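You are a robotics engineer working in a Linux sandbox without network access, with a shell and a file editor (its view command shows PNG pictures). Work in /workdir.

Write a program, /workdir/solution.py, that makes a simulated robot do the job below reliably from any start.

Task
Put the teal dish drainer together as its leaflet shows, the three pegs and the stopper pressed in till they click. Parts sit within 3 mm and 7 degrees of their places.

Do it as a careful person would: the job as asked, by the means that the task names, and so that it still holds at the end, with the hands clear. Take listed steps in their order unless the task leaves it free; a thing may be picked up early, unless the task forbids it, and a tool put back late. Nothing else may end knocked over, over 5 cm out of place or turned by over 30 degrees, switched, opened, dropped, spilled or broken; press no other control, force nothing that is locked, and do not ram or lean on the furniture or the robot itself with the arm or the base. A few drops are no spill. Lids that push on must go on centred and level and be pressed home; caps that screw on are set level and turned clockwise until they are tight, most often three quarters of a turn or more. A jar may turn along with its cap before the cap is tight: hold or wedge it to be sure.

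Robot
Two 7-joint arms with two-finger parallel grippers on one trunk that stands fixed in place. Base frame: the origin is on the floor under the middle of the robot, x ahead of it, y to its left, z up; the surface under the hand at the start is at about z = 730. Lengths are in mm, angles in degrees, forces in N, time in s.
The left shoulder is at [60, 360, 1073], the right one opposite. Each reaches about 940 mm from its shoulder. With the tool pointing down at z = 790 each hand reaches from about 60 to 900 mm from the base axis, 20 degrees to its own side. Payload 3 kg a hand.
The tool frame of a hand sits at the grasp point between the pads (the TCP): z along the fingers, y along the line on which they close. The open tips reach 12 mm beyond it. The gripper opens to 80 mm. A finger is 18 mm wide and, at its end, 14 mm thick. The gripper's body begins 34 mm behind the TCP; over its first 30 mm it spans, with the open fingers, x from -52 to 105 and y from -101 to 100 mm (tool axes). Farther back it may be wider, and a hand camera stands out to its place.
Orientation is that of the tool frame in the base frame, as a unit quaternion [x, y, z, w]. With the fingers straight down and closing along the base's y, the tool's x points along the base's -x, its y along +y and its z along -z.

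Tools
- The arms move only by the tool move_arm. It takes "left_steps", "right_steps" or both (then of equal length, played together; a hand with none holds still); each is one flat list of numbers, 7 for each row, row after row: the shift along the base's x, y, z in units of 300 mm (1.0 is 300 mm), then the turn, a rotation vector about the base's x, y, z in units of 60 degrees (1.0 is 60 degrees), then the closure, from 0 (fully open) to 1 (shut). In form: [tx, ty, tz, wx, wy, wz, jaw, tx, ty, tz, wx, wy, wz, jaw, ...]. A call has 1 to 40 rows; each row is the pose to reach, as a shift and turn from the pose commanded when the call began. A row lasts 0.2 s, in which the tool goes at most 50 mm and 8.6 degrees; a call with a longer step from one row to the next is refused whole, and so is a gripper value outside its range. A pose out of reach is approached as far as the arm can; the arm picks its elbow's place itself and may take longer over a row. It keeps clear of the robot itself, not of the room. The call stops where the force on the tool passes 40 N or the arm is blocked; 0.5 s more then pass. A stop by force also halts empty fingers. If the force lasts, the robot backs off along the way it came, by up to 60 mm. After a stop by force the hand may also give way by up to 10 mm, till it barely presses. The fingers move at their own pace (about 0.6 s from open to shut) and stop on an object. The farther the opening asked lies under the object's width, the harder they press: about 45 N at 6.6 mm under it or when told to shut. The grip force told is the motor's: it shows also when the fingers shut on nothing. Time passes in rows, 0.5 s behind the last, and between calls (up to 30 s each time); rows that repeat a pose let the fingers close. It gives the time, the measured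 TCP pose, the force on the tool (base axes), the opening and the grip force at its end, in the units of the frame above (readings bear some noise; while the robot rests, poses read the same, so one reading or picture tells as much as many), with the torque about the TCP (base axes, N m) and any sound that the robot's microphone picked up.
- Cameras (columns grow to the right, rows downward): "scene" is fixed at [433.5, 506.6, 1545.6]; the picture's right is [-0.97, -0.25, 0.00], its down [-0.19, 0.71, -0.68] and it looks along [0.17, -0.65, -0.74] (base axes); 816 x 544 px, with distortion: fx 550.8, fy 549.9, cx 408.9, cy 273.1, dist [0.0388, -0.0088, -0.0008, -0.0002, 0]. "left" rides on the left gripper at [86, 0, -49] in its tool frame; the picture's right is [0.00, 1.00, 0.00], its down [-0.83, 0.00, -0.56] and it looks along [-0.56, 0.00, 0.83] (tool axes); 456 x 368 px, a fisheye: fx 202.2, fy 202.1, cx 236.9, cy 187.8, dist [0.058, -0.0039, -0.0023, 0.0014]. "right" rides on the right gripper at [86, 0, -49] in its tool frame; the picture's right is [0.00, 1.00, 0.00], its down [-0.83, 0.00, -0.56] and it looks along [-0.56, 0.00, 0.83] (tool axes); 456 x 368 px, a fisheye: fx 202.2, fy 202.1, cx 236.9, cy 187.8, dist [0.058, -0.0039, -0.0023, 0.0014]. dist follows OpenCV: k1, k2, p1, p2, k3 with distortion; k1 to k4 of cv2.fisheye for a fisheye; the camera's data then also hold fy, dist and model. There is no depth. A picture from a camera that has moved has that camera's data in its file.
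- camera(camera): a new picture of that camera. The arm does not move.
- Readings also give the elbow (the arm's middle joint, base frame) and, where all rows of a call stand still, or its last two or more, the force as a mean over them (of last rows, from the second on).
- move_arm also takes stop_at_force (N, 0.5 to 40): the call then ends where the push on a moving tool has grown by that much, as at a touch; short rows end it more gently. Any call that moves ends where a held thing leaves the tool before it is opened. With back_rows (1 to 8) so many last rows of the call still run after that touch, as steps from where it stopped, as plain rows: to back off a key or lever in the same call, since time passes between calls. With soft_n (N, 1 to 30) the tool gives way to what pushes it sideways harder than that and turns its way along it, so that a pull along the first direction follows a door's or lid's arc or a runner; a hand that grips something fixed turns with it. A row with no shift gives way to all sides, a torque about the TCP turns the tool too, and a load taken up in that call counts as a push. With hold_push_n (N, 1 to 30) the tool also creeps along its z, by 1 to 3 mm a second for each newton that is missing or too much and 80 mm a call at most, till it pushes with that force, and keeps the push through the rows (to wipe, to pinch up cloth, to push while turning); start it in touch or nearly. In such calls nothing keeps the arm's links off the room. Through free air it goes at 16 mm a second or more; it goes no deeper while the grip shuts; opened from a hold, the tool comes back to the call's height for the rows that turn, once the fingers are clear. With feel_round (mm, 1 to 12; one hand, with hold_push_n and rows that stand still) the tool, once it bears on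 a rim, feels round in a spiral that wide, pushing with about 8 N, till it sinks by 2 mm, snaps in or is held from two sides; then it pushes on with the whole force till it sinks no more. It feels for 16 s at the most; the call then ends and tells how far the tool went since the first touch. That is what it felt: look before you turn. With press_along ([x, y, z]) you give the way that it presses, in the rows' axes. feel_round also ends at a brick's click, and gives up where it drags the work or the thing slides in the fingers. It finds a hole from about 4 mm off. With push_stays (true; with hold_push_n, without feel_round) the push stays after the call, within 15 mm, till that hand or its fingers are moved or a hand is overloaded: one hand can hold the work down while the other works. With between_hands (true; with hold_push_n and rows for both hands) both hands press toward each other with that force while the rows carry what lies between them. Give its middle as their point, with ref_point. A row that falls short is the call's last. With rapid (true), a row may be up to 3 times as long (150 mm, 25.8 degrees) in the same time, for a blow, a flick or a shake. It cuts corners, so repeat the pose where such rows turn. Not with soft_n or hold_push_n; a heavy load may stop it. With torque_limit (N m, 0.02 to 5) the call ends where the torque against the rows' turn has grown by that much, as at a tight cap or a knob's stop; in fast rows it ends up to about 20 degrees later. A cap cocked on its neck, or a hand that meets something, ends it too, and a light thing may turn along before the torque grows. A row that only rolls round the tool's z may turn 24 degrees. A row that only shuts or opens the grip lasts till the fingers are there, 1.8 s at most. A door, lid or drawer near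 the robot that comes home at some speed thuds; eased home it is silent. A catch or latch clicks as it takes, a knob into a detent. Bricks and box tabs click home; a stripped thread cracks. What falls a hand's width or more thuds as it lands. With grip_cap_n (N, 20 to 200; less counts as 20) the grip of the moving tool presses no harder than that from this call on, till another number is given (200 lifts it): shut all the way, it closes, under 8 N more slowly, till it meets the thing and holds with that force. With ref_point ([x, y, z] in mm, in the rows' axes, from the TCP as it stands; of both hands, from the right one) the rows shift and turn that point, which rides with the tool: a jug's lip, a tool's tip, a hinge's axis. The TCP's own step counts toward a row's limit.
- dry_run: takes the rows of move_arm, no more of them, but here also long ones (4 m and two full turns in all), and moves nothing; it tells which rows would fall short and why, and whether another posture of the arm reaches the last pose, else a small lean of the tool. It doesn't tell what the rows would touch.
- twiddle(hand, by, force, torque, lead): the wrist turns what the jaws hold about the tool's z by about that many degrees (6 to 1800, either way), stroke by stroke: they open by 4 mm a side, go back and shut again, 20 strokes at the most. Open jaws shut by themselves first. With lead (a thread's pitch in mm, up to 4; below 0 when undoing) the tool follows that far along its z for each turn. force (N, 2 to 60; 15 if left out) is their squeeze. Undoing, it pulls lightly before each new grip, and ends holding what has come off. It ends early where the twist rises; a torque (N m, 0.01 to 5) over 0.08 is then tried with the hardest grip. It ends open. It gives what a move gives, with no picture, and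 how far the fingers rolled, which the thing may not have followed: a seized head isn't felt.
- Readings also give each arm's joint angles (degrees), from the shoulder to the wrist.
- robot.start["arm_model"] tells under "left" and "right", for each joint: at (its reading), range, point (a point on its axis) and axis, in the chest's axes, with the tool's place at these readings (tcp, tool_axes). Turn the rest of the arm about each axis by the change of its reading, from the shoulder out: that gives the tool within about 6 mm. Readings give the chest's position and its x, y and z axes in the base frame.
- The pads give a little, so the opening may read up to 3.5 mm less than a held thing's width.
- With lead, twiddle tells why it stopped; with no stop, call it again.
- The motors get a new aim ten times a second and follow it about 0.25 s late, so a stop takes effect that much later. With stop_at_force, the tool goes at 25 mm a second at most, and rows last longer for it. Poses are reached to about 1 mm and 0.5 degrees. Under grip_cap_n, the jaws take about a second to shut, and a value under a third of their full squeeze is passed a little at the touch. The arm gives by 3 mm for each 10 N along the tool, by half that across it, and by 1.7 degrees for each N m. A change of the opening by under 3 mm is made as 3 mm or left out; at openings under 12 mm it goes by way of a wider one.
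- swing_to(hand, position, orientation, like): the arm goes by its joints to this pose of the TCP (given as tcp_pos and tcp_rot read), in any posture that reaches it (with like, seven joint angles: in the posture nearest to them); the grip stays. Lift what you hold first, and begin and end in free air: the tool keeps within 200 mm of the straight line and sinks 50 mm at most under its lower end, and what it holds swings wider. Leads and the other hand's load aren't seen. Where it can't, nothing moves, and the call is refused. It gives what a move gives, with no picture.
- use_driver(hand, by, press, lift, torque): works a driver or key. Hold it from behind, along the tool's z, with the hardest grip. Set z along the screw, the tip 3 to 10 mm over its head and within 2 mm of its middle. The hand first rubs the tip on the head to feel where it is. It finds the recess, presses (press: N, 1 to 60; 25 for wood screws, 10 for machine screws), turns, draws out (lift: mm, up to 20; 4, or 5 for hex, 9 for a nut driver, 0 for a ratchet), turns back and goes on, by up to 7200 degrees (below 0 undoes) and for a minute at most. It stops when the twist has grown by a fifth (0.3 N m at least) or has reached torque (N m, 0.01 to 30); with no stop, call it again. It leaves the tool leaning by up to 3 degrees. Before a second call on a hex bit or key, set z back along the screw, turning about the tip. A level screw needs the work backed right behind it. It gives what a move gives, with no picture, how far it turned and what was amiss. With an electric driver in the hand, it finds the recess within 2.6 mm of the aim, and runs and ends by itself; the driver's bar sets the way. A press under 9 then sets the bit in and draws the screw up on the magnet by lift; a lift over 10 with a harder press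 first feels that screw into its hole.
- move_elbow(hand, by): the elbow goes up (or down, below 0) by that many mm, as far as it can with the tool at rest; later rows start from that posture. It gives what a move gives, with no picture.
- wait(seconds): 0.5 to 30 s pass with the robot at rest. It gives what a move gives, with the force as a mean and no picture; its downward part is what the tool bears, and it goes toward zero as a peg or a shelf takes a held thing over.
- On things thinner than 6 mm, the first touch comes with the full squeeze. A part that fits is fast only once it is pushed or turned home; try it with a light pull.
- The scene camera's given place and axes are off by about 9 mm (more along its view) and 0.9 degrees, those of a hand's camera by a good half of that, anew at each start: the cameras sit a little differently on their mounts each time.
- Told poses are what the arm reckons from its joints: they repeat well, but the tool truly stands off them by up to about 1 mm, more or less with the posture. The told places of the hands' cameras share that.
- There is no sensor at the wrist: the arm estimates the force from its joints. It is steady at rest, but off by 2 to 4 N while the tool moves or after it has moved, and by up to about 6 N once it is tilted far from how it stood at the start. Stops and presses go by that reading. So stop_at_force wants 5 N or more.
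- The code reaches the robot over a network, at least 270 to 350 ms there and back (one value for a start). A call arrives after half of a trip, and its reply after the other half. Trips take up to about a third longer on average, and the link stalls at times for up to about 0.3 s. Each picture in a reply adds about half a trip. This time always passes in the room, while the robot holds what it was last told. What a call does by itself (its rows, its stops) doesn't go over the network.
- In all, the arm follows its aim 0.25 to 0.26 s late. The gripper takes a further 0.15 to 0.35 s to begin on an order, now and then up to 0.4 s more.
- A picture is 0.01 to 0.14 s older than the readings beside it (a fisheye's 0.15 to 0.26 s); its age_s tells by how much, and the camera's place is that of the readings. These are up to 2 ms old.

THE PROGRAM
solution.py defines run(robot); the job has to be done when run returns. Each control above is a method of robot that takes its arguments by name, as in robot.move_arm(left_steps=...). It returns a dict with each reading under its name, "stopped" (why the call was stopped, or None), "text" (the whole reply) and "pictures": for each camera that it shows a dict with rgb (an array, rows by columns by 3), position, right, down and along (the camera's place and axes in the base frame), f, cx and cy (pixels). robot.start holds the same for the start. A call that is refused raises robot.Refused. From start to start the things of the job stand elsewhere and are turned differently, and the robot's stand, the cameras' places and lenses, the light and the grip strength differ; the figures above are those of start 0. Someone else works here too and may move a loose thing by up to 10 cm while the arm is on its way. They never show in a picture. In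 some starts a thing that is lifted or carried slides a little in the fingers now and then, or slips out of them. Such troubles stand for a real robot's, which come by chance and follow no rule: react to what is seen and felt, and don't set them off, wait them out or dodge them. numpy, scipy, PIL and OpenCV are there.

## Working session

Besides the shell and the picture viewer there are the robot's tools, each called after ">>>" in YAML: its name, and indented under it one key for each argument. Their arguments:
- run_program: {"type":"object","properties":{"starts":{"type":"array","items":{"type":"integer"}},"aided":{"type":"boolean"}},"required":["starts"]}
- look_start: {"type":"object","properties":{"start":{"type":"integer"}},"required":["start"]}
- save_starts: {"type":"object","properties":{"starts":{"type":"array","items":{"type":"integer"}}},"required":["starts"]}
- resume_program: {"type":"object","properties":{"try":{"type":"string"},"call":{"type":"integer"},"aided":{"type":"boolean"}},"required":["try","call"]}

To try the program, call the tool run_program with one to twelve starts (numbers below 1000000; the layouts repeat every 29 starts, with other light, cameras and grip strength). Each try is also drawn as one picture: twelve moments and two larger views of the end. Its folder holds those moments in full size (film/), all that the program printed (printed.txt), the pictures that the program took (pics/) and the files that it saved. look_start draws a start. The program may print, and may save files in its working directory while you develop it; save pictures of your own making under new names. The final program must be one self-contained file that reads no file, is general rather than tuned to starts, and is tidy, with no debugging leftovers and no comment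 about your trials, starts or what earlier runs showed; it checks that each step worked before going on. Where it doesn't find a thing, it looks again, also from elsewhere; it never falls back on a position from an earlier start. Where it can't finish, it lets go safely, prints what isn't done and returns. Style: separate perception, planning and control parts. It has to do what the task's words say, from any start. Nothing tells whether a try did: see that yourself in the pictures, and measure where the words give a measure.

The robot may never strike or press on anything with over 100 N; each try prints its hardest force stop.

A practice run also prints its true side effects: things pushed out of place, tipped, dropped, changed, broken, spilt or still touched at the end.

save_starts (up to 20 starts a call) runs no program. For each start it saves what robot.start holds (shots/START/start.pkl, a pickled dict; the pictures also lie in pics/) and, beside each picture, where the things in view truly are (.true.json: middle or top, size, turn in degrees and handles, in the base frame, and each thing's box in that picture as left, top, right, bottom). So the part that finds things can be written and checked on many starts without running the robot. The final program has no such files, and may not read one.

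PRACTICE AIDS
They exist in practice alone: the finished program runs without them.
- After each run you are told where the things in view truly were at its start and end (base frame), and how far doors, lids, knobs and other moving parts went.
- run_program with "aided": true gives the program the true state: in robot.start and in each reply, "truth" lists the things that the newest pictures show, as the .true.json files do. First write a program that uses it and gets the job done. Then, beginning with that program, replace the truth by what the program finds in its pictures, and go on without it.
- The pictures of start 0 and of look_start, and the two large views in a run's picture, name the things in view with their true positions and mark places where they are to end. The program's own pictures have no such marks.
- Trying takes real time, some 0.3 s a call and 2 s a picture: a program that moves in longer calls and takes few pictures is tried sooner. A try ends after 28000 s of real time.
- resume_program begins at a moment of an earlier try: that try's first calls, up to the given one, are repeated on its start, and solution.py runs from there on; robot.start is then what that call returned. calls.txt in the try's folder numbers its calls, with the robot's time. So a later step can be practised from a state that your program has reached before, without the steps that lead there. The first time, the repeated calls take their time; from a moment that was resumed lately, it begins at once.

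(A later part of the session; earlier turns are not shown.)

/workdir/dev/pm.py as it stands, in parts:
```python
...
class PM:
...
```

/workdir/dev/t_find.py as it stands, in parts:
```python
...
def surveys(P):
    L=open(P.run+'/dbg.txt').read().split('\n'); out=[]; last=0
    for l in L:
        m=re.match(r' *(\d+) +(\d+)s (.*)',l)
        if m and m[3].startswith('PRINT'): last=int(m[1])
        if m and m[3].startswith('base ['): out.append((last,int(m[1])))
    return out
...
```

```bash
cd /workdir && tail -c +29501 src/e_plan.py; cat src/f_rig.py
```

```text
# ======================================================================================================
# Control: the arms, grippers and cameras
# ======================================================================================================

REST_JOINTS = (-5, -26, -5, 148, 0, 58, -8)
ROWS_PER_CALL = 22


class Trouble(Exception):
    """Something is not as it was expected to be."""


class Rig:
    """The robot, commanded in poses. Each move starts from the pose that the arm tells, so that what it
    fell short by before is made good."""

    def __init__(self, robot):
        self.robot, self.readings = robot, robot.start
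        self.openings = {side: self.width(side) for side in SIDES}
        self.clicked = False
        self.forget_mounts()

    def forget_mounts(self):
        self.mounts = {side: Estimate(np.eye(4), 6, 0.6) for side in SIDES}

    def pose(self, side):
        axes = Rotation.from_quat(self.readings[f"{side}_tcp_rot"]).as_matrix()
        return frame(self.readings[f"{side}_tcp_pos"], axes)

    def width(self, side):
        return self.readings[f"{side}_grip_width"]

    def spheres(self, side):
        return arm_spheres(side, self.pose(side))

    def listen(self, reply):
        """Keeps track of whether a catch has snapped shut, and has not popped open again."""
        heard = str(reply.get("heard"))
        self.clicked = (self.clicked or "snap" in heard) and "pop" not in heard

    def look(self, side):
        reply = self.robot.camera(camera=side)
        self.listen(reply)
        picture = reply["pictures"][side]
        hands = [(hand_shape(round(self.width(hand)), hand == side), self.pose(hand)) for hand in SIDES]
        return View(picture, self.mounts[side], hands)

    def rows(self, side, poses):
        here, jaw = self.pose(side), np.clip(1 - self.openings[side] / 80, 0, 1)
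        rows, turned = [], np.zeros(3)
        for pose in poses:
            short = rotation_between(here, pose)
            turned = min(short, short - 360 * unit(short), key=lambda way: np.linalg.norm(way - turned))
            rows += [*(pose - here)[:3, 3] / 300, *turned / 60, jaw]
        return {f"{side}_steps": [float(value) for value in rows]}

    def play(self, side, poses, **options):
        """Runs through the poses, one a row, as far as the arm keeps up. Tells why it was stopped, if it was."""
        for start in range(0, len(poses), ROWS_PER_CALL):
            catch_up = glide(side, self.pose(side), poses[start])[:-1]
            if len(catch_up) > 3:
                break
            rows = self.rows(side, catch_up + poses[start:start + ROWS_PER_CALL])
            self.readings = self.robot.move_arm(**rows, **options)
            self.listen(self.readings)
            if "left the tool" in str(self.readings["stopped"]):
                raise Trouble(f"a part slipped out of the {side} hand")
            if self.readings["stopped"]:
                return self.readings["stopped"]
        return None

    def path(self, side, corners, stride):
        """The rows along straight moves from corner to corner, with a pause at each."""
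        poses = []
        for start, goal in itertools.pairwise([self.pose(side)] + list(corners)):
            if gap(start, goal) > 0.01 or not poses:
                poses += glide(side, start, goal, stride) + [goal]
        return poses

    def move(self, side, corners, stride=42.0):
        """Moves through free air."""
        stopped = self.play(side, self.path(side, corners, stride))
        for _ in range(2):
            if not stopped and 2 < gap(self.pose(side), corners[-1]) < 25:
                stopped = self.play(side, self.path(side, corners[-1:], stride))
        if stopped or gap(self.pose(side), corners[-1]) > 6:
            raise Trouble(f"the {side} arm did not get through: {stopped or 'it fell short'}")

    def feel(self, side, goal, stride=5.0, force=7.0):
        """Moves slowly toward a pose. Tells whether the tool met something before it."""
        start = self.pose(side)
        above = at_height(goal, start[2, 3])
        if gap(above, start) < 3 and np.linalg.norm(rotation_between(start, above)) < 4:
            start = above
        return bool(self.play(side, glide(side, start, goal, stride) + [goal], stop_at_force=force))

    def press(self, side, force, poses=None, **options):
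        """Pushes straight down with a force, where the tool is or along some poses."""
        return self.play(side, poses or [self.pose(side)] * 8, hold_push_n=force, press_along=[0, 0, -1], **options)

    def jaws(self, side, opening):
        """Opens to a width, or shuts with full force at 0. A stop by force halts the fingers, so they try twice."""
        if opening != self.openings[side]:
            self.openings[side] = opening
            if self.play(side, [self.pose(side)] * 5):
                self.play(side, [self.pose(side)] * 5)

    def straighten(self, side):
        """Brings the elbow of a resting arm back on top; it wanders as the arm works."""
        if np.abs(np.subtract(self.readings[f"{side}_joint angles"], REST_JOINTS)).max() > 30:
            pose = rest_pose(side)
            self.readings = self.robot.swing_to(hand=side, position=pose[:3, 3].tolist(), like=list(REST_JOINTS),
                                                orientation=Rotation.from_matrix(pose[:3, :3]).as_quat().tolist())

    def reaches(self, side, poses):
        """Asks the robot whether the arm could go through the poses."""
        picked = [poses[k] for k in np.unique(np.linspace(0, len(poses) - 1, 40).round().astype(int))]
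        try:
            return "every row is in reach" in self.robot.dry_run(**self.rows(side, picked))["text"]
        except self.robot.Refused:
            return False
```

```bash
cd /workdir && cat src/g_job.py
```

```text
# ======================================================================================================
# Control: the job
# ======================================================================================================

OVERVIEW = ((520, 180, 970), (600, 400, 970), (770, 330, 960), (780, 70, 950))
AROUND_BASE = ((65, 10, 220), (0, 25, 260), (0, -20, 200), (-75, 10, 220), (-150, 0, 220))    # yaw, lean, distance
AROUND_SPOT = ((30, 10, 200), (-45, -15, 200), (-120, 0, 200))
LOWEST_LOOK, SWING_HEIGHT = 880.0, 940.0
HOVER = 12.0
ROUNDS = 12

# Where a part is tried, one after the other, if it does not go in: along and across the fingers, and its yaw.
PROBES = ((0, 0, 0), (0, 0, 0), (1.1, 0, 0), (-1.1, 0, 0), (0, 0.9, 0), (0, -0.9, 0),
          (1.5, 1.2, 0), (-1.5, -1.2, 0), (-1.5, 1.2, 0), (1.5, -1.2, 0), (2.4, 0, 0), (-2.4, 0, 0), (0, 2, 0), (0, -2, 0))
SLOT_PROBES = ((0, 0, 0), (0, 0, 0), (0, 0.5, 0), (0, -0.5, 0), (0, 0, 0.8), (0, 0, -0.8), (0, 1, 0), (0, -1, 0),
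               (0, 0.5, -1), (0, -0.5, 1), (0, -0.5, -1), (0, 0.5, 1), (0, 1.5, 0), (0, -1.5, 0))


@dataclass
class Load:
    """A part in a hand."""
    side: str
    part: Thing
    grip: np.ndarray                # the tool's pose in the part's frame, as last measured
    width: float = None
    first_grip: np.ndarray = None   # the same as it was taken
    stance: np.ndarray = None       # the part's pose when the fingers closed on it


class Assembly:
    """Builds the drainer."""

    def __init__(self, robot):
        self.rig, self.world, self.load = Rig(robot), World(), None

    # ---- Looking round

    def tour(self, stations):
        """Takes a picture at each of the poses that `stations` gives for a side, with one hand after the other."""
        views = []
        for side in SIDES:
            self.rig.jaws(side, 80)
            for pose in stations(side):
                if np.isfinite(strain(side, pose)):
                    self.rig.move(side, [pose])
                    views.append(self.rig.look(side))
            self.rig.move(side, [rest_pose(side)])
            self.rig.straighten(side)
        return views

    def survey(self, round_number):
        """Looks at the whole table, from other places in each round, and finds out anew where everything is."""
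        for side in SIDES:
            self.rest(side)
        aside = (0, -1, 1)[round_number % 3]
        views = self.tour(lambda side: [tool_pose((x - 30 * abs(aside), y * SIDES[side], z), 25 * aside)
                                        for x, y, z in OVERVIEW])
        guess = Chart(views).guesses(BASE.shape, BASE.cues, (0, 180), 1)[0]

        def around_base(side):
            poses = [aimed(guess[:3, 3], yaw * SIDES[side] + 15 * aside, lean, distance)
                     for yaw, lean, distance in AROUND_BASE]
            return [at_height(pose, max(pose[2, 3], LOWEST_LOOK)) for pose in poses]

        views += self.tour(around_base)
        if not self.world.things:
            pose, borne = calibrate(views, guess)
            DEBUG.append(("calibrate", np.round(borne, 2), pose))
            if min(borne, default=0) < BASE.sure:
                self.rig.forget_mounts()
                raise Trouble("the pictures of the base do not agree")
            self.world.stock(pose)
        self.world.update(views)
        for part in self.world.lost():
            spots = self.world.spots(part.kind, self.world.chart_for(part.kind, views))
            if part.lost_at is not None and all(np.linalg.norm((spot - part.lost_at)[:2]) > 60 for spot in spots):
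                spots.append(part.lost_at)
            self.world.find(part, views + [view for spot in spots for view in self.inspect(spot)])

    def inspect(self, spot):
        """Takes pictures of a spot from close by and from several sides."""
        rig, relief, views = self.rig, Relief(self.world), []
        for side in SIDES:
            for yaw, lean, distance in AROUND_SPOT:
                pose = aimed(spot, yaw * SIDES[side], lean, distance)
                corners = self.way(side, rig.pose(side), at_height(pose, max(pose[2, 3], LOWEST_LOOK)), 80, relief=relief)
                if self.feasible(side, corners):
                    rig.move(side, corners)
                    views.append(rig.look(side))
            self.rest(side)
        return views

    # ---- Moving about

    def way(self, side, start, goal, opening, load=None, relief=None):
        points = carry(inverse(load.grip), load.part.kind.shape.skin) if load else None
        relief = relief or Relief(self.world, [load.part] if load else ())
        return route(side, start, goal, relief, opening, self.rig.spheres(other(side)), points)

    def feasible(self, side, corners):
        return bool(corners) and self.rig.reaches(side, self.rig.path(side, corners, 42))

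    def travel(self, side, goal):
        """Takes a hand up and across to straight above a pose, clear of everything."""
        load = self.load if self.load and self.load.side == side else None
        corners = self.way(side, self.rig.pose(side), goal, self.rig.width(side), load)
        if corners is None:
            raise Trouble(f"the {side} hand has no free way")
        self.rig.move(side, corners[:-1], 30 if load else 42)

    def rest(self, side):
        """Takes a hand out of the way. An arm that gets stuck in its posture is swung there by its joints."""
        rig, here = self.rig, self.rig.pose(side)
        if gap(here, rest_pose(side)) > 5:
            high = at_height(here, max(here[2, 3], SWING_HEIGHT))
            corners = self.world.things and self.way(side, high, rest_pose(side), rig.width(side))
            stopped = rig.play(side, rig.path(side, corners or [high, rest_pose(side)], 42))
            if stopped or rig.pose(side)[2, 3] < SWING_HEIGHT - 20:
                raise Trouble(f"the {side} arm did not get out of the way: {stopped or 'it fell short'}")
        rig.straighten(side)

    def approach(self, side, goal, part, short=0):
        """Moves slowly to a pose. Only its last `short` mm may be barred."""
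        if gap(self.rig.pose(side), goal) > 1 and self.rig.feel(side, goal) and gap(self.rig.pose(side), goal) > short:
            raise Trouble(f"the {side} hand met something on its way to the {part.kind.name}")

    def come_over(self, side, part, tool, opening):
        """Brings a hand over a part, looks whether it and its neighbours are still there, and comes to just
        above the pose `tool` in its frame."""
        rig = self.rig
        rig.openings[side] = opening
        self.travel(side, at_height(part.pose @ tool, part.top + 50))
        self.approach(side, at_height(part.pose @ tool, part.top + 50), part)
        view = rig.look(side)
        if moved := self.world.moved(view) if self.world.track(part.root, [view]) else part:
            raise Trouble(f"the {moved.kind.name} is not where it was")
        self.approach(side, at_height(part.pose @ tool, part.top + 22), part)

    # ---- Taking

    def holds(self, load):
        return abs(self.rig.width(load.side) - load.width + 0.8) < 1.9

    def grasp(self, side, part, pose, width):
        """Shuts the fingers on a part that is at a pose, and gives it as a load. They centre it between them."""
        rig, opening = self.rig, self.rig.openings[side]
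        grip = inverse(pose) @ rig.pose(side)
        rig.jaws(side, 0)
        load = Load(side, part, grip, width, grip, pose)
        if not self.holds(load):
            rig.jaws(side, opening)
            raise Trouble(f"the fingers did not close on the {part.kind.name}")
        return load

    def take(self, side, part, grip, opening, width, swing=None):
        """Picks a part up. For a pinch, which has a swing, the fingertips go down to what the part lies on."""
        rig, swing, deeper = self.rig, np.eye(4) if swing is None else swing, 0 if swing is None else 2.5
        self.come_over(side, part, swing @ grip, opening)
        pose = part.pose @ swing
        self.approach(side, raised(pose @ grip, -deeper), part, 2 * deeper)
        across = (inverse(pose @ grip) @ rig.pose(side))[1, 3] * rig.pose(side)[:3, 1]
        self.load = self.grasp(side, part, frame(across) @ pose, width)
        part.lose()
        rig.move(side, [raised(rig.pose(side), 26)], 7)

    def pinch(self, way):
        self.take(way.side, way.part, way.grip, way.opening, way.width, way.swing)

    def rescue(self, plan):
        """Picks a fallen part up and passes it to the other hand, which takes it by its top."""
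        rig, transfer = self.rig, plan.transfer
        giver, taker, part = plan.pinch.side, transfer.side, transfer.part
        self.pinch(plan.pinch)
        self.travel(giver, plan.meeting @ plan.pinch.grip)
        rig.move(giver, [plan.meeting @ plan.pinch.grip])
        rig.openings[taker] = transfer.opening
        far, near = (transfer.grip @ shift(z=-back) for back in (2 * APPROACH, APPROACH))
        self.travel(taker, plan.meeting @ far)
        rig.move(taker, [plan.meeting @ far, plan.meeting @ near], 30)
        views, expected = [rig.look(side) for side in SIDES], rig.pose(giver) @ inverse(self.load.grip)
        (pose, borne), (_, otherwise) = (tumble(views, part.kind, guess, within=4, degrees=8)
                                         for guess in (expected, flipped(part.kind, expected)))
        DEBUG.append(("NOTE meet", (round(borne, 2), round(otherwise, 2)), inverse(plan.meeting) @ pose))
        if borne < max(SURE, otherwise - 0.05) or not self.holds(self.load):
            raise Trouble(f"the {part.kind.name} does not lie in the {giver} hand as it should")
        rig.move(taker, [pose @ near], 15)
        self.approach(taker, pose @ transfer.grip, part)
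        self.load = self.grasp(taker, part, rig.pose(taker) @ inverse(transfer.grip), part.kind.handling.width)
        self.load.stance = np.eye(4)
        rig.jaws(giver, min(80, plan.pinch.width + 10))
        rig.move(giver, [rig.pose(giver) @ shift(z=-2 * APPROACH)], 15)
        self.rest(giver)

    def drag(self, plan):
        """Slides a part under the fingertips."""
        rig, side, part = self.rig, plan.side, plan.part
        self.come_over(side, part, plan.footing @ plan.touch, plan.opening)
        start = part.pose @ plan.footing
        rig.feel(side, raised(start @ plan.touch, -5), 2, 5)
        rig.press(side, 8)
        if abs((rig.pose(side) - start @ plan.touch)[2, 3]) > (8 if part.stray else 3.5):
            raise Trouble(f"the fingertips did not land on the {part.kind.name}")
        way = slide(start, plan.goal, 7) + [plan.goal] * 2
        stopped = rig.press(side, 8, [footing @ plan.touch for footing in way])
        rig.move(side, [raised(rig.pose(side), 50)], 12)
        lag = turn("z", wrap(yaw_of(start) - yaw_of(plan.goal)) / 2)
        moves = [footing @ inverse(start) for footing in [start, plan.goal @ lag] + slide(start, plan.goal, 20)]
        if stopped or not self.world.track(part, [rig.look(side)], within=14, moves=moves):
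            raise Trouble(f"the {part.kind.name} did not follow the fingers")

    # ---- Setting down

    def post_observer(self):
        """Brings the free hand to where it sees the held part from the side. Tells whether it did."""
        load, side, relief = self.load, other(self.load.side), Relief(self.world)
        holder = self.rig.pose(load.side)
        self.rig.openings[side] = 80
        for goal in viewpoints(side, load.part.kind, holder @ inverse(load.grip), holder, self.world, relief)[:8]:
            corners = self.way(side, self.rig.pose(side), goal, 80, relief=relief)
            if self.feasible(side, corners):
                self.rig.move(side, corners)
                return True
        return False

    def measure(self, host, observed):
        """Measures the held part and what it is to go into, in the same pictures."""
        load, world, rig = self.load, self.world, self.rig
        if not self.holds(load):
            raise Trouble(f"the {load.part.kind.name} slipped out of the fingers")
        tool = rig.pose(load.side)
        views = [rig.look(side) for side in (load.side, other(load.side))[:1 + observed]]
        held = [(load.part.kind.shape, tool @ inverse(load.grip))]
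        if not world.track(host.root, views, held):
            raise Trouble(f"the {host.root.kind.name} is not where it was")
        load.grip = world.register(host, load.part, load.first_grip, tool, views)

    def set_in(self, host, goal, entry, clicks=False):
        """Brings the held part to its place `goal` in a host, and feels it in. A part that is to click stops
        a little short of it."""
        load, rig = self.load, self.rig
        side, kind = load.side, load.part.kind
        descent = [(entry + 7, 4, 7), (entry + 2.5, 3, 7), (max(entry - 9, -2), 1.6, 6)]    # height, stride, force
        if entry > 7:
            descent.append((-2, 2 if entry < 25 else 4, 8))

        def tool_at(height, probe=(0, 0, 0)):
            tool = raised(host.pose @ goal @ turn("z", probe[2]), height) @ load.grip
            across = unit(tool[:3, 1] * [1, 1, 0])
            return frame(probe[0] * np.cross(across, UP) + probe[1] * across) @ tool

        def height_left():
            return rig.pose(side)[2, 3] - tool_at(0)[2, 3]

        self.travel(side, tool_at(entry + HOVER))
        if rig.feel(side, tool_at(entry + HOVER)):
            rig.move(side, [raised(rig.pose(side), HOVER)], 7)
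        observed, rig.clicked, barred = self.post_observer(), False, 0
        for probe in SLOT_PROBES if kind is PARTITION else PROBES:
            self.measure(host, observed)
            for height, stride, force in descent:
                if rig.feel(side, tool_at(height, probe), stride, force):
                    break
            DEBUG.append(("touch", (round(height_left(), 1), (rig.pose(side) - tool_at(0, probe))[:2, 3].round(1)), np.eye(4)))
            if height_left() < max(entry - (0.8 if clicks else 2.5), 3):
                rig.press(side, 10)
                DEBUG.append(("touch", ("p", round(height_left(), 1)), np.eye(4)))
                if rig.clicked or height_left() < 3.3:
                    return
            barred += height_left() > entry + 4
            rig.move(side, [raised(rig.pose(side), max(HOVER, entry + HOVER - height_left()))], 7)
            if barred > 1:
                raise Trouble(f"something is in the way of the {kind.name}")
        raise Trouble(f"the {kind.name} does not go in")

    def let_go(self, host, place):
        load, rig = self.load, self.rig
        rig.press(load.side, 2)
        rig.jaws(load.side, min(80, load.width + load.part.kind.handling.release))
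        load.part.host, load.part.place, self.load = host, place, None
        rig.move(load.side, [at_height(rig.pose(load.side), load.part.top + above) for above in (20, 65)], 12)

    def set_down(self, suits=None):
        """Sets the held part on a free spot of the table; on one that suits, if there is such a test and spot."""
        load, rig = self.load, self.rig
        spots = list(itertools.islice(free_spots(self.world, load.side, load.part, load.grip, load.stance), 40))
        for pose in itertools.chain(filter(suits, spots) if suits else (), spots):
            if self.feasible(load.side, self.way(load.side, rig.pose(load.side), pose @ load.grip, load.width, load)):
                self.travel(load.side, pose @ load.grip)
                rig.feel(load.side, raised(pose @ load.grip, -3), 4)
                return self.let_go(None, pose)
        raise Trouble(f"there is no place to put the {load.part.kind.name} down")

    def put_away(self):
        """Puts what a hand still holds back into its block, or else on the table."""
        load = self.load
        if not load or not self.holds(load):
            self.load = None
            return
        self.rest(other(load.side))
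        if load.part.home and tilt_of(load.grip @ DOWN) < 45:
            block, place = load.part.home
            try:
                self.set_in(block, place, block.kind.height - place[2, 3])
                return self.let_go(block, place)
            except Trouble as trouble:
                print(f"The {load.part.kind.name} does not go back: {trouble}.")
                self.rest(other(load.side))
        self.set_down()

    def press_home(self, part):
        """Presses a part that stands in its seat with the shut fingertips, till it clicks."""
        rig = self.rig
        for side, touch in thumbs(self.world, part)[:10]:
            if self.feasible(side, self.way(side, rig.pose(side), part.pose @ touch, 0)):
                break
        else:
            raise Trouble(f"no hand can press the {part.kind.name}")
        self.come_over(side, part, touch, 0)
        rig.feel(side, raised(part.pose @ touch, -3), 1.6, 6)
        height, rig.clicked = (rig.pose(side) - part.pose @ touch)[2, 3], False
        for force in (12, 22, 30, 30) if -2 < height < 5.5 else ():
            if not rig.clicked:
                rig.press(side, force, soft_n=2)
        DEBUG.append((f"NOTE thumb {height:.1f} {rig.clicked}", "", np.eye(4)))
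        rig.move(side, [raised(rig.pose(side), 40)], 8)
        part.clicked = rig.clicked
        if not part.clicked:
            part.lose()
            raise Trouble(f"the {part.kind.name} did not click")

    # ---- The steps

    def choose_transfer(self, parts, host, seat):
        """The best of the transfers that the arm can carry out from where it is."""
        for transfer in itertools.islice(transfers(self.world, parts, host, seat), 25):
            side, part = transfer.side, transfer.part
            taking, setting = part.pose @ transfer.grip, host.pose @ transfer.goal @ transfer.grip
            there = self.way(side, self.rig.pose(side), taking, transfer.opening)
            back = there and self.way(side, taking, setting, part.kind.handling.width, Load(side, part, transfer.grip))
            if back and self.feasible(side, there + back):
                return transfer
        return None

    def can_pinch(self, pinch, then=()):
        there = self.way(pinch.side, self.rig.pose(pinch.side), pinch.part.pose @ pinch.swing @ pinch.grip, pinch.opening)
        return bool(there) and self.feasible(pinch.side, there + [there[-2], *then])

    def choose_rescue(self, ways, host, seat):
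        """The first of the rescues that both arms can carry out from where they are."""
        relief = Relief(self.world)
        for plan in itertools.islice(rescues(self.world, ways, host, seat), 40):
            transfer, giving, taking = plan.transfer, plan.meeting @ plan.pinch.grip, plan.meeting @ plan.transfer.grip
            coming = route(transfer.side, self.rig.pose(transfer.side), taking @ shift(z=-2 * APPROACH), relief,
                           transfer.opening, arm_spheres(plan.pinch.side, giving))
            setting = raised(host.pose @ transfer.goal @ transfer.grip, 100)
            if coming and self.can_pinch(plan.pinch, [giving]):
                if self.feasible(transfer.side, coming + [taking, setting]):
                    return plan
        return None

    def move_into_the_open(self, ways, host, seat):
        """Picks a part up in one of the ways, and sets it down where it can be taken for its seat.
        Tells whether it did."""
        pinch = next(filter(self.can_pinch, ways[:15]), None)
        if pinch:
            DEBUG.append(("plan", ("RELOCATE", pinch.side, round(pinch.cost, 1)), pinch.grip))
            self.pinch(pinch)
            self.set_down(lambda pose: can_be_brought(self.world, Thing(pinch.part.kind, pose), host, seat))
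            self.rest(pinch.side)
        return bool(pinch)

    def bring_nearer(self, parts):
        """Slides one of the parts to where it is easier to take. Tells whether it did."""
        for plan in drags(self.world, parts)[:10]:
            start = plan.part.pose @ plan.footing
            there = self.way(plan.side, self.rig.pose(plan.side), start @ plan.touch, plan.opening)
            if there and self.feasible(plan.side, there + [plan.goal @ plan.touch]):
                DEBUG.append(("plan", ("DRAG", plan.side, round(plan.cost, 1), plan.opening, plan.goal[:2, 3].round()), plan.touch))
                self.drag(plan)
                self.rest(plan.side)
                return True
        return False

    def fetch(self, parts, host, seat):
        """Gets one of the parts into a hand, if need be after moving it. Gives the place in the host to which
        that hand can bring it, or None if no hand gets at any of them."""
        kind, loose = parts[0].kind, [part for part in parts if part.host is None]
        transfer = self.choose_transfer(parts, host, seat)
        for _ in range(6):
            if transfer and (transfer.cost < AWKWARD or kind is not RAIL) or not loose:
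                break
            ways = pinches(self.world, loose[0]) if not transfer and (kind is not RAIL or loose[0].stray) else []
            if plan := self.choose_rescue(ways, host, seat):
                DEBUG.append(("plan", ("RESCUE", plan.pinch.side, round(plan.pinch.cost, 1), plan.pinch.opening), plan.pinch.grip))
                self.rescue(plan)
                return plan.transfer.goal
            if not (self.move_into_the_open(ways, host, seat) or self.bring_nearer(loose)):
                break
            transfer = self.choose_transfer(parts, host, seat)
        if transfer:
            DEBUG.append(("plan", (kind.name, transfer.side, round(transfer.cost, 1)), transfer.grip))
            self.take(transfer.side, transfer.part, transfer.grip, transfer.opening, kind.handling.width)
        return transfer and transfer.goal

    def put_in(self, parts, host, seat):
        """Brings one of the parts into a seat, one that has strayed if possible, and looks whether it stays
        there. Gives that part."""
        for some in [[part] for part in parts if part.stray] + [[part for part in parts if not part.stray]]:
            if some and (goal := self.fetch(some, host, seat)) is not None:
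                break
        else:
            raise Trouble(f"no hand can get at the {parts[0].kind.name}")
        rig = self.rig
        side, part, handling = self.load.side, self.load.part, self.load.part.kind.handling
        self.set_in(host, goal, handling.entry, handling.clicks)
        if handling.clicks and not rig.clicked:
            rig.press(side, 20)
        self.let_go(host, goal)
        views, part.clicked = [rig.look(side)], rig.clicked
        self.rest(other(side))
        self.rest(side)
        if not self.world.track(host.root, views) or not (self.world.confirm(part, views) or part.clicked):
            part.lose()
            raise Trouble(f"the {part.kind.name} does not seem to sit in its place")
        return part

    def build_in(self, kind, host, seat):
        """Does one step."""
        parts = [part for part in self.world.all(kind) if part.seat is None and not part.missing]
        if not parts:
            raise Trouble(f"no {kind.name} is to be seen")
        part = next((part for part in parts if sits(kind, inverse(host.pose) @ part.pose, seat)), None)
        if part:
            part.host, part.place = host, level_under(inverse(host.pose) @ part.pose, seat[2, 3])
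        else:
            part = self.put_in(parts, host, seat)
        if kind.handling.clicks and not part.clicked:
            self.press_home(part)
        part.seat = seat
        for side in SIDES:
            self.rest(side)

    def run(self):
        """Works in rounds: a survey, then the steps that it shows to be open, till they are done or something
        goes wrong. The job is done when a survey shows none."""
        for round_number in range(ROUNDS):
            try:
                self.put_away()
                self.survey(round_number)
                if not self.world.open_steps():
                    print("The drainer is together.")
                    return
                while steps := self.world.open_steps():
                    self.build_in(*steps[0])
            except (Trouble, self.rig.robot.Refused) as trouble:
                print(f"Looking again, as {trouble}.")
        self.give_up()

    def give_up(self):
        try:
            self.put_away()
            for side in SIDES:
                self.rest(side)
        except (Trouble, self.rig.robot.Refused) as trouble:
            print(f"The hands are not clear, as {trouble}.")
        steps = self.world.open_steps() if self.world.things else STEPS
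        print("Not built in:", ", ".join(kind.name for kind, _, _ in steps) or "nothing, but the last check is open")


def run(robot):
    Assembly(robot).run()
```

```bash
cd /workdir && export OMP_NUM_THREADS=1 && cat dev/t_find2.py && time ./py dev/t_find2.py 025_start195:503 025_start195:548 023_start121:103 2>&1 | tail -40
```

```text
"""only World.find, on recorded surveys: RUN:call ..."""
from t_find import *
for arg in sys.argv[1:]:
    run,b0=arg.split(':'); P=PM(run); S=surveys(P); a,b=[s for s in S if s[1]==int(b0)][0]
    W,V,lost=redo(P,a,b,S[0][1]); drainer.DEBUG=D=[]
    f=f'worlds/f{run[:3]}_{run[-3:]}_{b}.pkl'
    import os
    if os.path.exists(f): sc=W.scenery; W2=load_world(f); lost=[W2.things[W.things.index(t)] for t in lost]; W=W2; W.scenery=sc
    for t in lost: t.lose()
    t=lost[0]; t0=time.time(); W.find(t,V)
    T={(tuple(x['centre']),x['tilt']) for n in P.looks(a+1,b) for x in P.L[n][2].get('truth') or [] if x['name']==NAMES[t.kind.name]}
    c=carry(t.pose,(0,0,t.kind.height/2)); tr=min(T,key=lambda e:np.linalg.norm(c-e[0]),default=None)
    print(arg[-7:],t.kind.name,'MISSING' if t.missing else c.round(),round(tilt_of(t.pose)),'true',tr,f'{time.time()-t0:.0f}s',' '.join(f'{c[1]}:{c[2]}' for e in D if e[0]=='cands' for c in e[1]).replace('0.','.'),flush=True)
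    W.measure_clutter(V); dump_world(W,f)
Traceback (most recent call last):
  File "/workdir/dev/t_find2.py", line 4, in <module>
    run,b0=arg.split(':'); P=PM(run); S=surveys(P); a,b=[s for s in S if s[1]==int(b0)][0]
                                                        ~~~~~~~~~~~~~~~~~~~~~~~~~~~~~~~^^^
IndexError: list index out of range
real	0m1.068s
user	0m0.750s
sys	0m0.170s
```

```bash
cd /workdir && export OMP_NUM_THREADS=1 && cat dev/t_find.py; ls worlds/; cat > /tmp/ls_s.py <<'E'
from t_find import *
for run in sys.argv[1:]:
    P=PM(run); print(run, surveys(P))
E
./py /tmp/ls_s.py 025_start195 023_start121
```

```text
"""t_find.py RUN... : redo every survey that followed a drop, and compare with the truth"""
from pm import *
import re,copy
NAMES={'stopper':'drain stopper','rail':'bamboo rail','divider':'plate divider','peg':'glass peg','brush pot':'brush pot','cutlery cup':'cutlery cup','partition':'cup partition'}
class Q(list):
    pass
def surveys(P):
    L=open(P.run+'/dbg.txt').read().split('\n'); out=[]; last=0
    for l in L:
        m=re.match(r' *(\d+) +(\d+)s (.*)',l)
        if m and m[3].startswith('PRINT'): last=int(m[1])
        if m and m[3].startswith('base ['): out.append((last,int(m[1])))
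    return out
def redo(P,a,b,first):
    W,_=P.world(b); W.scenery=ndimage.binary_dilation(P.world(first+1)[0].clutter>0,iterations=6)
    V=[P.view(n) for n in P.looks(a+1,b)][-18:]; lost=[t for t in W.things if t.place is NOWHERE or t.stray]
    return W,V,lost
if __name__=='__main__':
  for arg in sys.argv[1:]:
    run,*sel=arg.split(':'); P=PM(run); S=surveys(P); drainer.DEBUG=D=[]
    for a,b in S[1:]:
        if sel and str(b) not in sel: continue
        W,V,lost=redo(P,a,b,S[0][1])
        if not lost: continue
        t0=time.time(); del D[:]; W.update(V); o=f'{run[-3:]}:{b} '
        for t in lost:
            T={(tuple(x['centre']),x['tilt']) for n in P.looks(a+1,b) for x in P.L[n][2].get('truth') or [] if x['name']==NAMES[t.kind.name]}
            c=carry(t.pose,(0,0,t.kind.height/2)); tr=min(T,key=lambda e:np.linalg.norm(c-e[0]),default=None)
            o+=f"{t.kind.name} {'MISSING' if t.missing else c.round()} tilt {tilt_of(t.pose):.0f} true {tr} "
        o+=str([(e[1][0],*e[2][:2,3].round()) for e in D if e[0]=='embed'])+str([sorted(e[1])[::-1][:5] for e in D if 'find' in e[0]])
        print(o.replace('np.float64','').replace('.0,',',').replace('.0)',')').replace('0.','.'),f'{time.time()-t0:.0f}s',flush=True); dump_world(W,f'worlds/f{run[:3]}_{run[-3:]}_{b}.pkl')
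0.pkl
1.pkl
10.pkl
11.pkl
12.pkl
13.pkl
14.pkl
15.pkl
16.pkl
17.pkl
18.pkl
19.pkl
2.pkl
20.pkl
21.pkl
22.pkl
23.pkl
24.pkl
25.pkl
26.pkl
27.pkl
28.pkl
3.pkl
4.pkl
5.pkl
6.pkl
7.pkl
8.pkl
9.pkl
f023_117_138.pkl
f023_120_226.pkl
f023_120_530.pkl
f023_121_103.pkl
f023_121_150.pkl
f023_121_239.pkl
f023_125_143.pkl
f023_125_379.pkl
f023_132_437.pkl
f023_132_475.pkl
f023_134_242.pkl
f023_134_461.pkl
f023_138_330.pkl
f023_138_371.pkl
f024_150_349.pkl
f024_150_390.pkl
f024_150_473.pkl
f024_161_593.pkl
f024_163_836.pkl
f024_169_510.pkl
f024_169_551.pkl
f024_169_601.pkl
g161_594.pkl
g163_347.pkl
g163_400.pkl
g163_507.pkl
g163_560.pkl
g163_570.pkl
g163_617.pkl
g163_632.pkl
g163_701.pkl
g168_494.pkl
g169_552.pkl
g169_602.pkl
g169_683.pkl
025_start195 [(0, 44), (0, 477), (503, 544), (548, 588), (592, 633), (670, 711), (715, 755), (715, 800)]
023_start121 [(0, 46), (59, 103), (107, 150), (150, 192), (196, 239), (239, 280), (280, 322), (322, 363), (363, 404), (404, 446)]
```

```bash
cd /workdir && export OMP_NUM_THREADS=1 && grep -n "PRINT\|find\|placed" runs/025_start195/dbg.txt | tail -30 | cut -c1-200; (time ./py dev/t_find2.py 025_start195:544 025_start195:588 025_start195:477 023_start121:103) 2>&1 | tail -40
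```

```text
270: 715  1802s PRINT Looking again, as no partition is to be seen.
275: 755  1893s placed 0.69 cut [ 0.6 -0.3 -0. ] [-0.3  0.   0.1]
276: 755  1893s placed 0.71 bru [ 0.5 -0.2 -0.2] [-0.2  0.4  0. ]
277: 755  1893s placed 0.81 div [-0.1  0.5 -0.3] [-0.2  0.1  0.2]
278: 755  1893s placed 0.80 div [-1.   0.  -0.4] [-0.2  0.8 -0.1]
279: 755  1893s placed 0.76 div [-0.3  0.1 -0.3] [ 0.1  0.2 -0.2]
280: 755  1893s placed 0.78 div [ 0.4  0.2 -0.5] [0.2 0.9 0.1]
281: 755  1893s placed 0.78 div [ 0.4  0.5 -0.5] [-0.   0.6  0.4]
282: 755  1893s placed 0.83 rai [ 0.1  0.3 -0.3] [ 1.2  0.2 -0.4]
283: 755  1893s placed 0.83 rai [ 0.2 -0.2 -0.2] [-0.5  0.1 -0.4]
284: 755  1893s placed 0.78 peg [-0.4 -0.2  1. ] [-0.2  0.3  0. ]
285: 755  1893s placed 0.78 peg [-0.6 -0.2  0.3] [-0.2  0.1  0. ]
286: 755  1893s placed 0.77 peg [-0.4 -0.3  0.8] [-0.1  0.2 -0. ]
287: 755  1893s placed 0.85 sto [-0.  -0.3  0.5] [-0.6  0.8  0. ]
291: 759  1928s NOTE find partition [0.4, 0.1] [684.3  75.1 741. ] [ 0.7 -0.2  1.4]
296: 800  2045s placed 0.75 cut [ 0.2 -0.1  0. ] [-0.2  0.4 -0. ]
297: 800  2045s placed 0.71 bru [ 0.2 -0.1  0.1] [-0.   0.6  0. ]
298: 800  2045s placed 0.83 div [-0.1  0.4 -0.2] [-0.2  0.3  0.1]
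299: 800  2045s placed 0.83 div [-0.4 -0.  -0.4] [-0.1 -0.3 -0.1]
300: 800  2045s placed 0.78 div [-0.2 -0.  -0.5] [ 0.   0.2 -0.3]
301: 800  2045s placed 0.78 div [ 1.   0.1 -0.5] [ 0.1 -0.3 -0. ]
302: 800  2045s placed 0.78 div [ 0.8  0.4 -0.5] [0.  0.6 0.2]
303: 800  2045s placed 0.42 par [ 1.1 -1.2 -0.4] [-0.4 -1.   0.2]
304: 800  2045s placed 0.84 rai [ 0.3 -0.   0.2] [ 0.4  0.2 -0.4]
305: 800  2045s placed 0.80 rai [ 0.2 -0.1 -0.2] [ 0.2  0.2 -0.4]
306: 800  2045s placed 0.78 peg [-0.2 -0.3  0.7] [-0.2  0.2  0. ]
307: 800  2045s placed 0.82 peg [-0.2 -0.2  0.7] [-0.1  0.1  0. ]
308: 800  2045s placed 0.75 peg [-0.3 -0.2  0.7] [0.  0.1 0. ]
309: 800  2045s placed 0.80 sto [ 0.  -0.   0.6] [ 0.1  0.7 -0. ]
310: 800  2045s PRINT The drainer is together.
195:544 partition MISSING 0 true ((684.0, 73.0, 791.0), 0) 18s 1:.31 29:.07 12:.06 167:.03 29:.07 165:.01 158:.02 17:.03
195:588 partition [685.  74. 791.] 1 true ((684.0, 73.0, 791.0), 0) 21s 1:.55
Traceback (most recent call last):
  File "/workdir/dev/t_find2.py", line 10, in <module>
    t=lost[0]; t0=time.time(); W.find(t,V)
      ~~~~^^^
IndexError: list index out of range

real	0m54.494s
user	0m52.969s
sys	0m0.566s
```

```bash
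cd /workdir && export OMP_NUM_THREADS=1 && cat dev/pm.py; grep -h "placed .* par" runs/025_start*/dbg.txt | cut -c1-100; grep -n "par\|PRINT" runs/025_start195/dbg.txt | cut -c1-160
```

```text
"""post-mortem: state and views at any call of a recorded run"""
from tools import *
import harness, drainer, glob
class PM:
    def __init__(s,run):
        s.run=run=glob.glob('/workdir/runs/'+run+'*')[0]; s.L=list(harness.records(run)); s.S={}; f=open(run+'/snap.pkl','rb'); c=None
        while True:
            try: d=pickle.load(f)
            except EOFError: break
            c=d['clutter']=c if d['clutter'] is None else d['clutter']; s.S[d['n']]=d
        drainer.DEBUG=harness.Log(sys.stdout)
    def world(s,n):
        """world and load as they were just before call n"""
        d=s.S[min(n,max(s.S))]; W=World(); W.clutter=d['clutter'].astype(float); W.things=[Thing(KINDS[k],p.copy(),seat=seat) for k,p,h,seat in d['things']]
        for t,e in zip(W.things,d['things']): t.host=None if e[2] is None else W.things[e[2]]
        relink(W); l=d['load']; return W,l and (l[0],W.things[l[1]],l[2])
    def state(s,n):
        while isinstance(s.L[n][2],str) or s.L[n][0] in('dry_run','camera'): n-=1
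        return s.L[n][2]
    def tool(s,n,h): return toolpose(s.state(n),h)
    def view(s,n):
        name,kw,o=s.L[n]; h=kw['camera']; p=o['pictures'][h]; st=s.state(n)
        v=View(dict(p,rgb=cv2.imdecode(p['rgb'],1)),Estimate(s.S[max(s.S)]['mounts'][h]),[(hand_shape(round(st[k+'_grip_width']),k==h),toolpose(st,k)) for k in SIDES]); v.side=h; return v
    def looks(s,a=0,b=1e9): return [i for i,r in enumerate(s.L) if r[0]=='camera' and a<=i<=b]
    def overlay(s,n,sc=4,what='load',at=None,pad=40):
        v=s.view(n); m=n+1
        while m<len(s.L) and s.L[m][0]=='camera': m+=1
        W,l=s.world(at or m); S=[]; held=[(l[1].kind.shape,s.tool(n,l[0])@inverse(l[2]))] if l else []
        if l: S.append(Sighting(v,held[0][0],Estimate(held[0][1]),W.bodies(),hand_margin=.7))
        if what=='load' and l:
            q=(S[0].project()[0]+.5)*sc if len(S[0].points) else np.array([[200*sc,200*sc]])
        S+=[Sighting(v,t.kind.shape,Estimate(t.pose),W.bodies([t])+held) for t in W.things if not t.missing]
        im=show(v,S,sc,False)[::-1,::-1]
        if what!='all':
            if not(what=='load' and l): q=np.vstack([(v.project(carry(t.pose,t.kind.shape.corners))+.5)*sc for t in W.things if t.kind.name==what and not t.missing])
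            a=np.maximum(q.min(0)-pad,0).astype(int); b=(q.max(0)+pad).astype(int); im=im[a[1]:b[1],a[0]:b[0]]
        im=im[::-1,::-1].copy(); cv2.putText(im,f'{n}{v.side[0]}',(2,14),0,.5,(0,255,255),1); return im
if __name__=='__main__':
    P=PM(sys.argv[1]); what,sc=sys.argv[2],float(sys.argv[3]); ns=[]
    for a in sys.argv[4:]: ns+=P.looks(*map(int,a.split('-'))) if '-' in a else [int(a)]
    cv2.imwrite('/workdir/v/pm.png',tile([P.overlay(n,sc,what) for n in ns],1400))
  44    97s placed 0.77 par [ 0.2 -0.5 -0.9] [-0.2 -0.2  0.1]
 449  1090s placed 0.66 par [-0.1 -0.1  0.4] [ 0.1  0.2 -0. ]
 491  1180s placed 0.64 par [ 0.5 -0.3  0.7] [ 0.3 -0.5 -0.1]
  46    97s placed 0.70 par [ 0.5 -0.  -1.2] [ 0.1 -0.5 -0.2]
 445  1086s placed 0.75 par [0.1 0.4 0.7] [ 0.1 -0.  -0.1]
 487  1177s placed 0.61 par [ 1.7 -0.9  0.7] [-0.2 -1.   0.7]
  41    89s placed 0.73 par [-0.3 -0.3 -0.1] [-0.1  0.4  0. ]
 489  1103s placed 0.82 par [-0.4 -0.7 -0.1] [ 0.1 -0.7  0.4]
 531  1189s placed 0.60 par [ 2.  -0.4 -0.1] [ 0.2 -2.   0.5]
  42    88s placed 0.71 par [ 0.1 -1.1  1. ] [-0.7 -0.  -0.1]
 427  1010s placed 0.75 par [ 0.1 -1.4 -0.1] [-0.6  0.3 -0.4]
 469  1098s placed 0.63 par [ 0.3 -0.8  0. ] [ 0.4 -0.3  0.5]
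  44    93s placed 0.78 par [ 0.3 -0.4 -0.7] [-0.1 -0.3  0.1]
 442  1091s placed 0.66 par [ 0.1 -0.4  0.7] [-0.  -0.   0.3]
 485  1179s placed 0.59 par [-0.4 -0.8  0.2] [-0.3  0.  -0.6]
  44    94s placed 0.74 par [-0.1 -0.9 -0.6] [-0.3 -0.  -0. ]
 451  1076s placed 0.84 par [-0.2 -0.5  0.1] [-0.2 -0.2 -0. ]
 494  1171s placed 0.57 par [0.7 0.8 0.5] [ 0.7 -0.9  0.5]
  44    94s placed 0.67 par [ 0.9 -0.3 -0.6] [-0.1 -0.5 -0. ]
 435  1061s placed 0.73 par [ 0.3 -0.5  0.8] [-0.2 -0.   0.1]
 477  1150s placed 0.57 par [ 2.  -3.1  0. ] [-1.6 -1.7 -0.3]
 800  2045s placed 0.42 par [ 1.1 -1.2 -0.4] [-0.4 -1.   0.2]
  44    96s placed 0.73 par [ 0.2 -0.6 -0.2] [ 0.1 -0.2 -1.1]
 440  1084s placed 0.81 par [-0.2  1.  -0.5] [ 0.5  0.3 -0.4]
 482  1176s placed 0.58 par [-0.  -0.4  0.4] [-0.3 -1.  -0.5]
  44    92s placed 0.79 par [-0.3 -0.5 -0.6] [-0.2  0.3  0.5]
 446  1054s placed 0.66 par [-0.4 -0.  -0.3] [ 0.1 -0.2 -0.3]
 488  1141s placed 0.62 par [0.6 0.6 0.5] [ 0.7 -0.7 -0. ]
17:  44    94s placed 0.67 par [ 0.9 -0.3 -0.6] [-0.1 -0.5 -0. ]
160: 409   996s plan ('partition', 'right', (3.0)) [ 0.  0. 80.] [0. 0. 0.]
169: 435  1061s placed 0.73 par [ 0.3 -0.5  0.8] [-0.2 -0.   0.1]
181: 477  1150s placed 0.57 par [ 2.  -3.1  0. ] [-1.6 -1.7 -0.3]
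189: 503  1233s NOTE find partition [0.03] [680.1  73.8 740.9] [0.2 2.6 1. ]
190: 503  1233s PRINT Looking again, as no partition is to be seen.
209: 548  1360s NOTE find partition [0.03] [684.5  73.2 741.4] [-0.1 -0.5  0.9]
210: 548  1360s PRINT Looking again, as no partition is to be seen.
229: 592  1483s NOTE find partition [0.32] [685.   74.7 741.2] [ 0.8 -0.6  1.1]
230: 592  1483s PRINT Looking again, as no partition is to be seen.
249: 670  1675s NOTE find partition [0.03] [686.1  73.5 741.2] [ 0.1 -1.6  1. ]
250: 670  1675s PRINT Looking again, as no partition is to be seen.
269: 715  1802s NOTE find partition [0.03] [682.8  71.2 741.5] [-1.2  0.7  0.9]
270: 715  1802s PRINT Looking again, as no partition is to be seen.
291: 759  1928s NOTE find partition [0.4, 0.1] [684.3  75.1 741. ] [ 0.7 -0.2  1.4]
303: 800  2045s placed 0.42 par [ 1.1 -1.2 -0.4] [-0.4 -1.   0.2]
310: 800  2045s PRINT The drainer is together.
```

```bash
cd /workdir && export OMP_NUM_THREADS=1 && ./py dev/pm.py 025_start195 partition 3 770-800 && python3 -c "
import cv2;print(cv2.imread('/workdir/v/pm.png').shape)"
```

```text
Traceback (most recent call last):
  File "/workdir/dev/pm.py", line 41, in <module>
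    cv2.imwrite('/workdir/v/pm.png',tile([P.overlay(n,sc,what) for n in ns],1400))
                                          ~~~~~~~~~^^^^^^^^^^^
  File "/workdir/dev/pm.py", line 37, in overlay
    im=im[::-1,::-1].copy(); cv2.putText(im,f'{n}{v.side[0]}',(2,14),0,.5,(0,255,255),1); return im
                             ~~~~~~~~~~~^^^^^^^^^^^^^^^^^^^^^^^^^^^^^^^^^^^^^^^^^^^^^^^^
cv2.error: OpenCV(4.12.0) :-1: error: (-5:Bad argument) in function 'putText'
> Overload resolution failed:
>  - Layout of the output array img is incompatible with cv::Mat
>  - Expected Ptr<cv::UMat> for argument 'img'
```

View /workdir/v/pm.png

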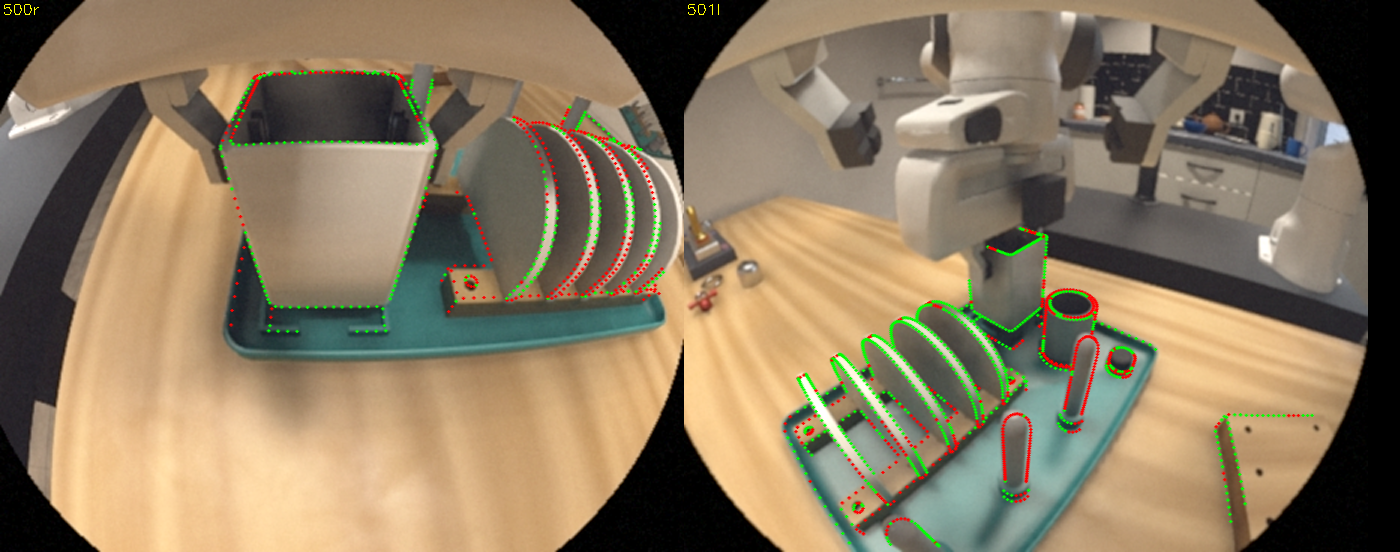

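```bash
cd /workdir && export OMP_NUM_THREADS=1 && sed -i 's/        im=im\[::-1,::-1\].copy(); cv2.putText/        im=im[::-1,::-1].copy() if im.size else np.zeros((20,40,3),np.uint8); cv2.putText/' dev/pm.py && ./py dev/pm.py 025_start195 partition 3 770-800 && python3 -c "
import cv2;print(cv2.imread('/workdir/v/pm.png').shape)"
```

```text
(732, 1400, 3)
```

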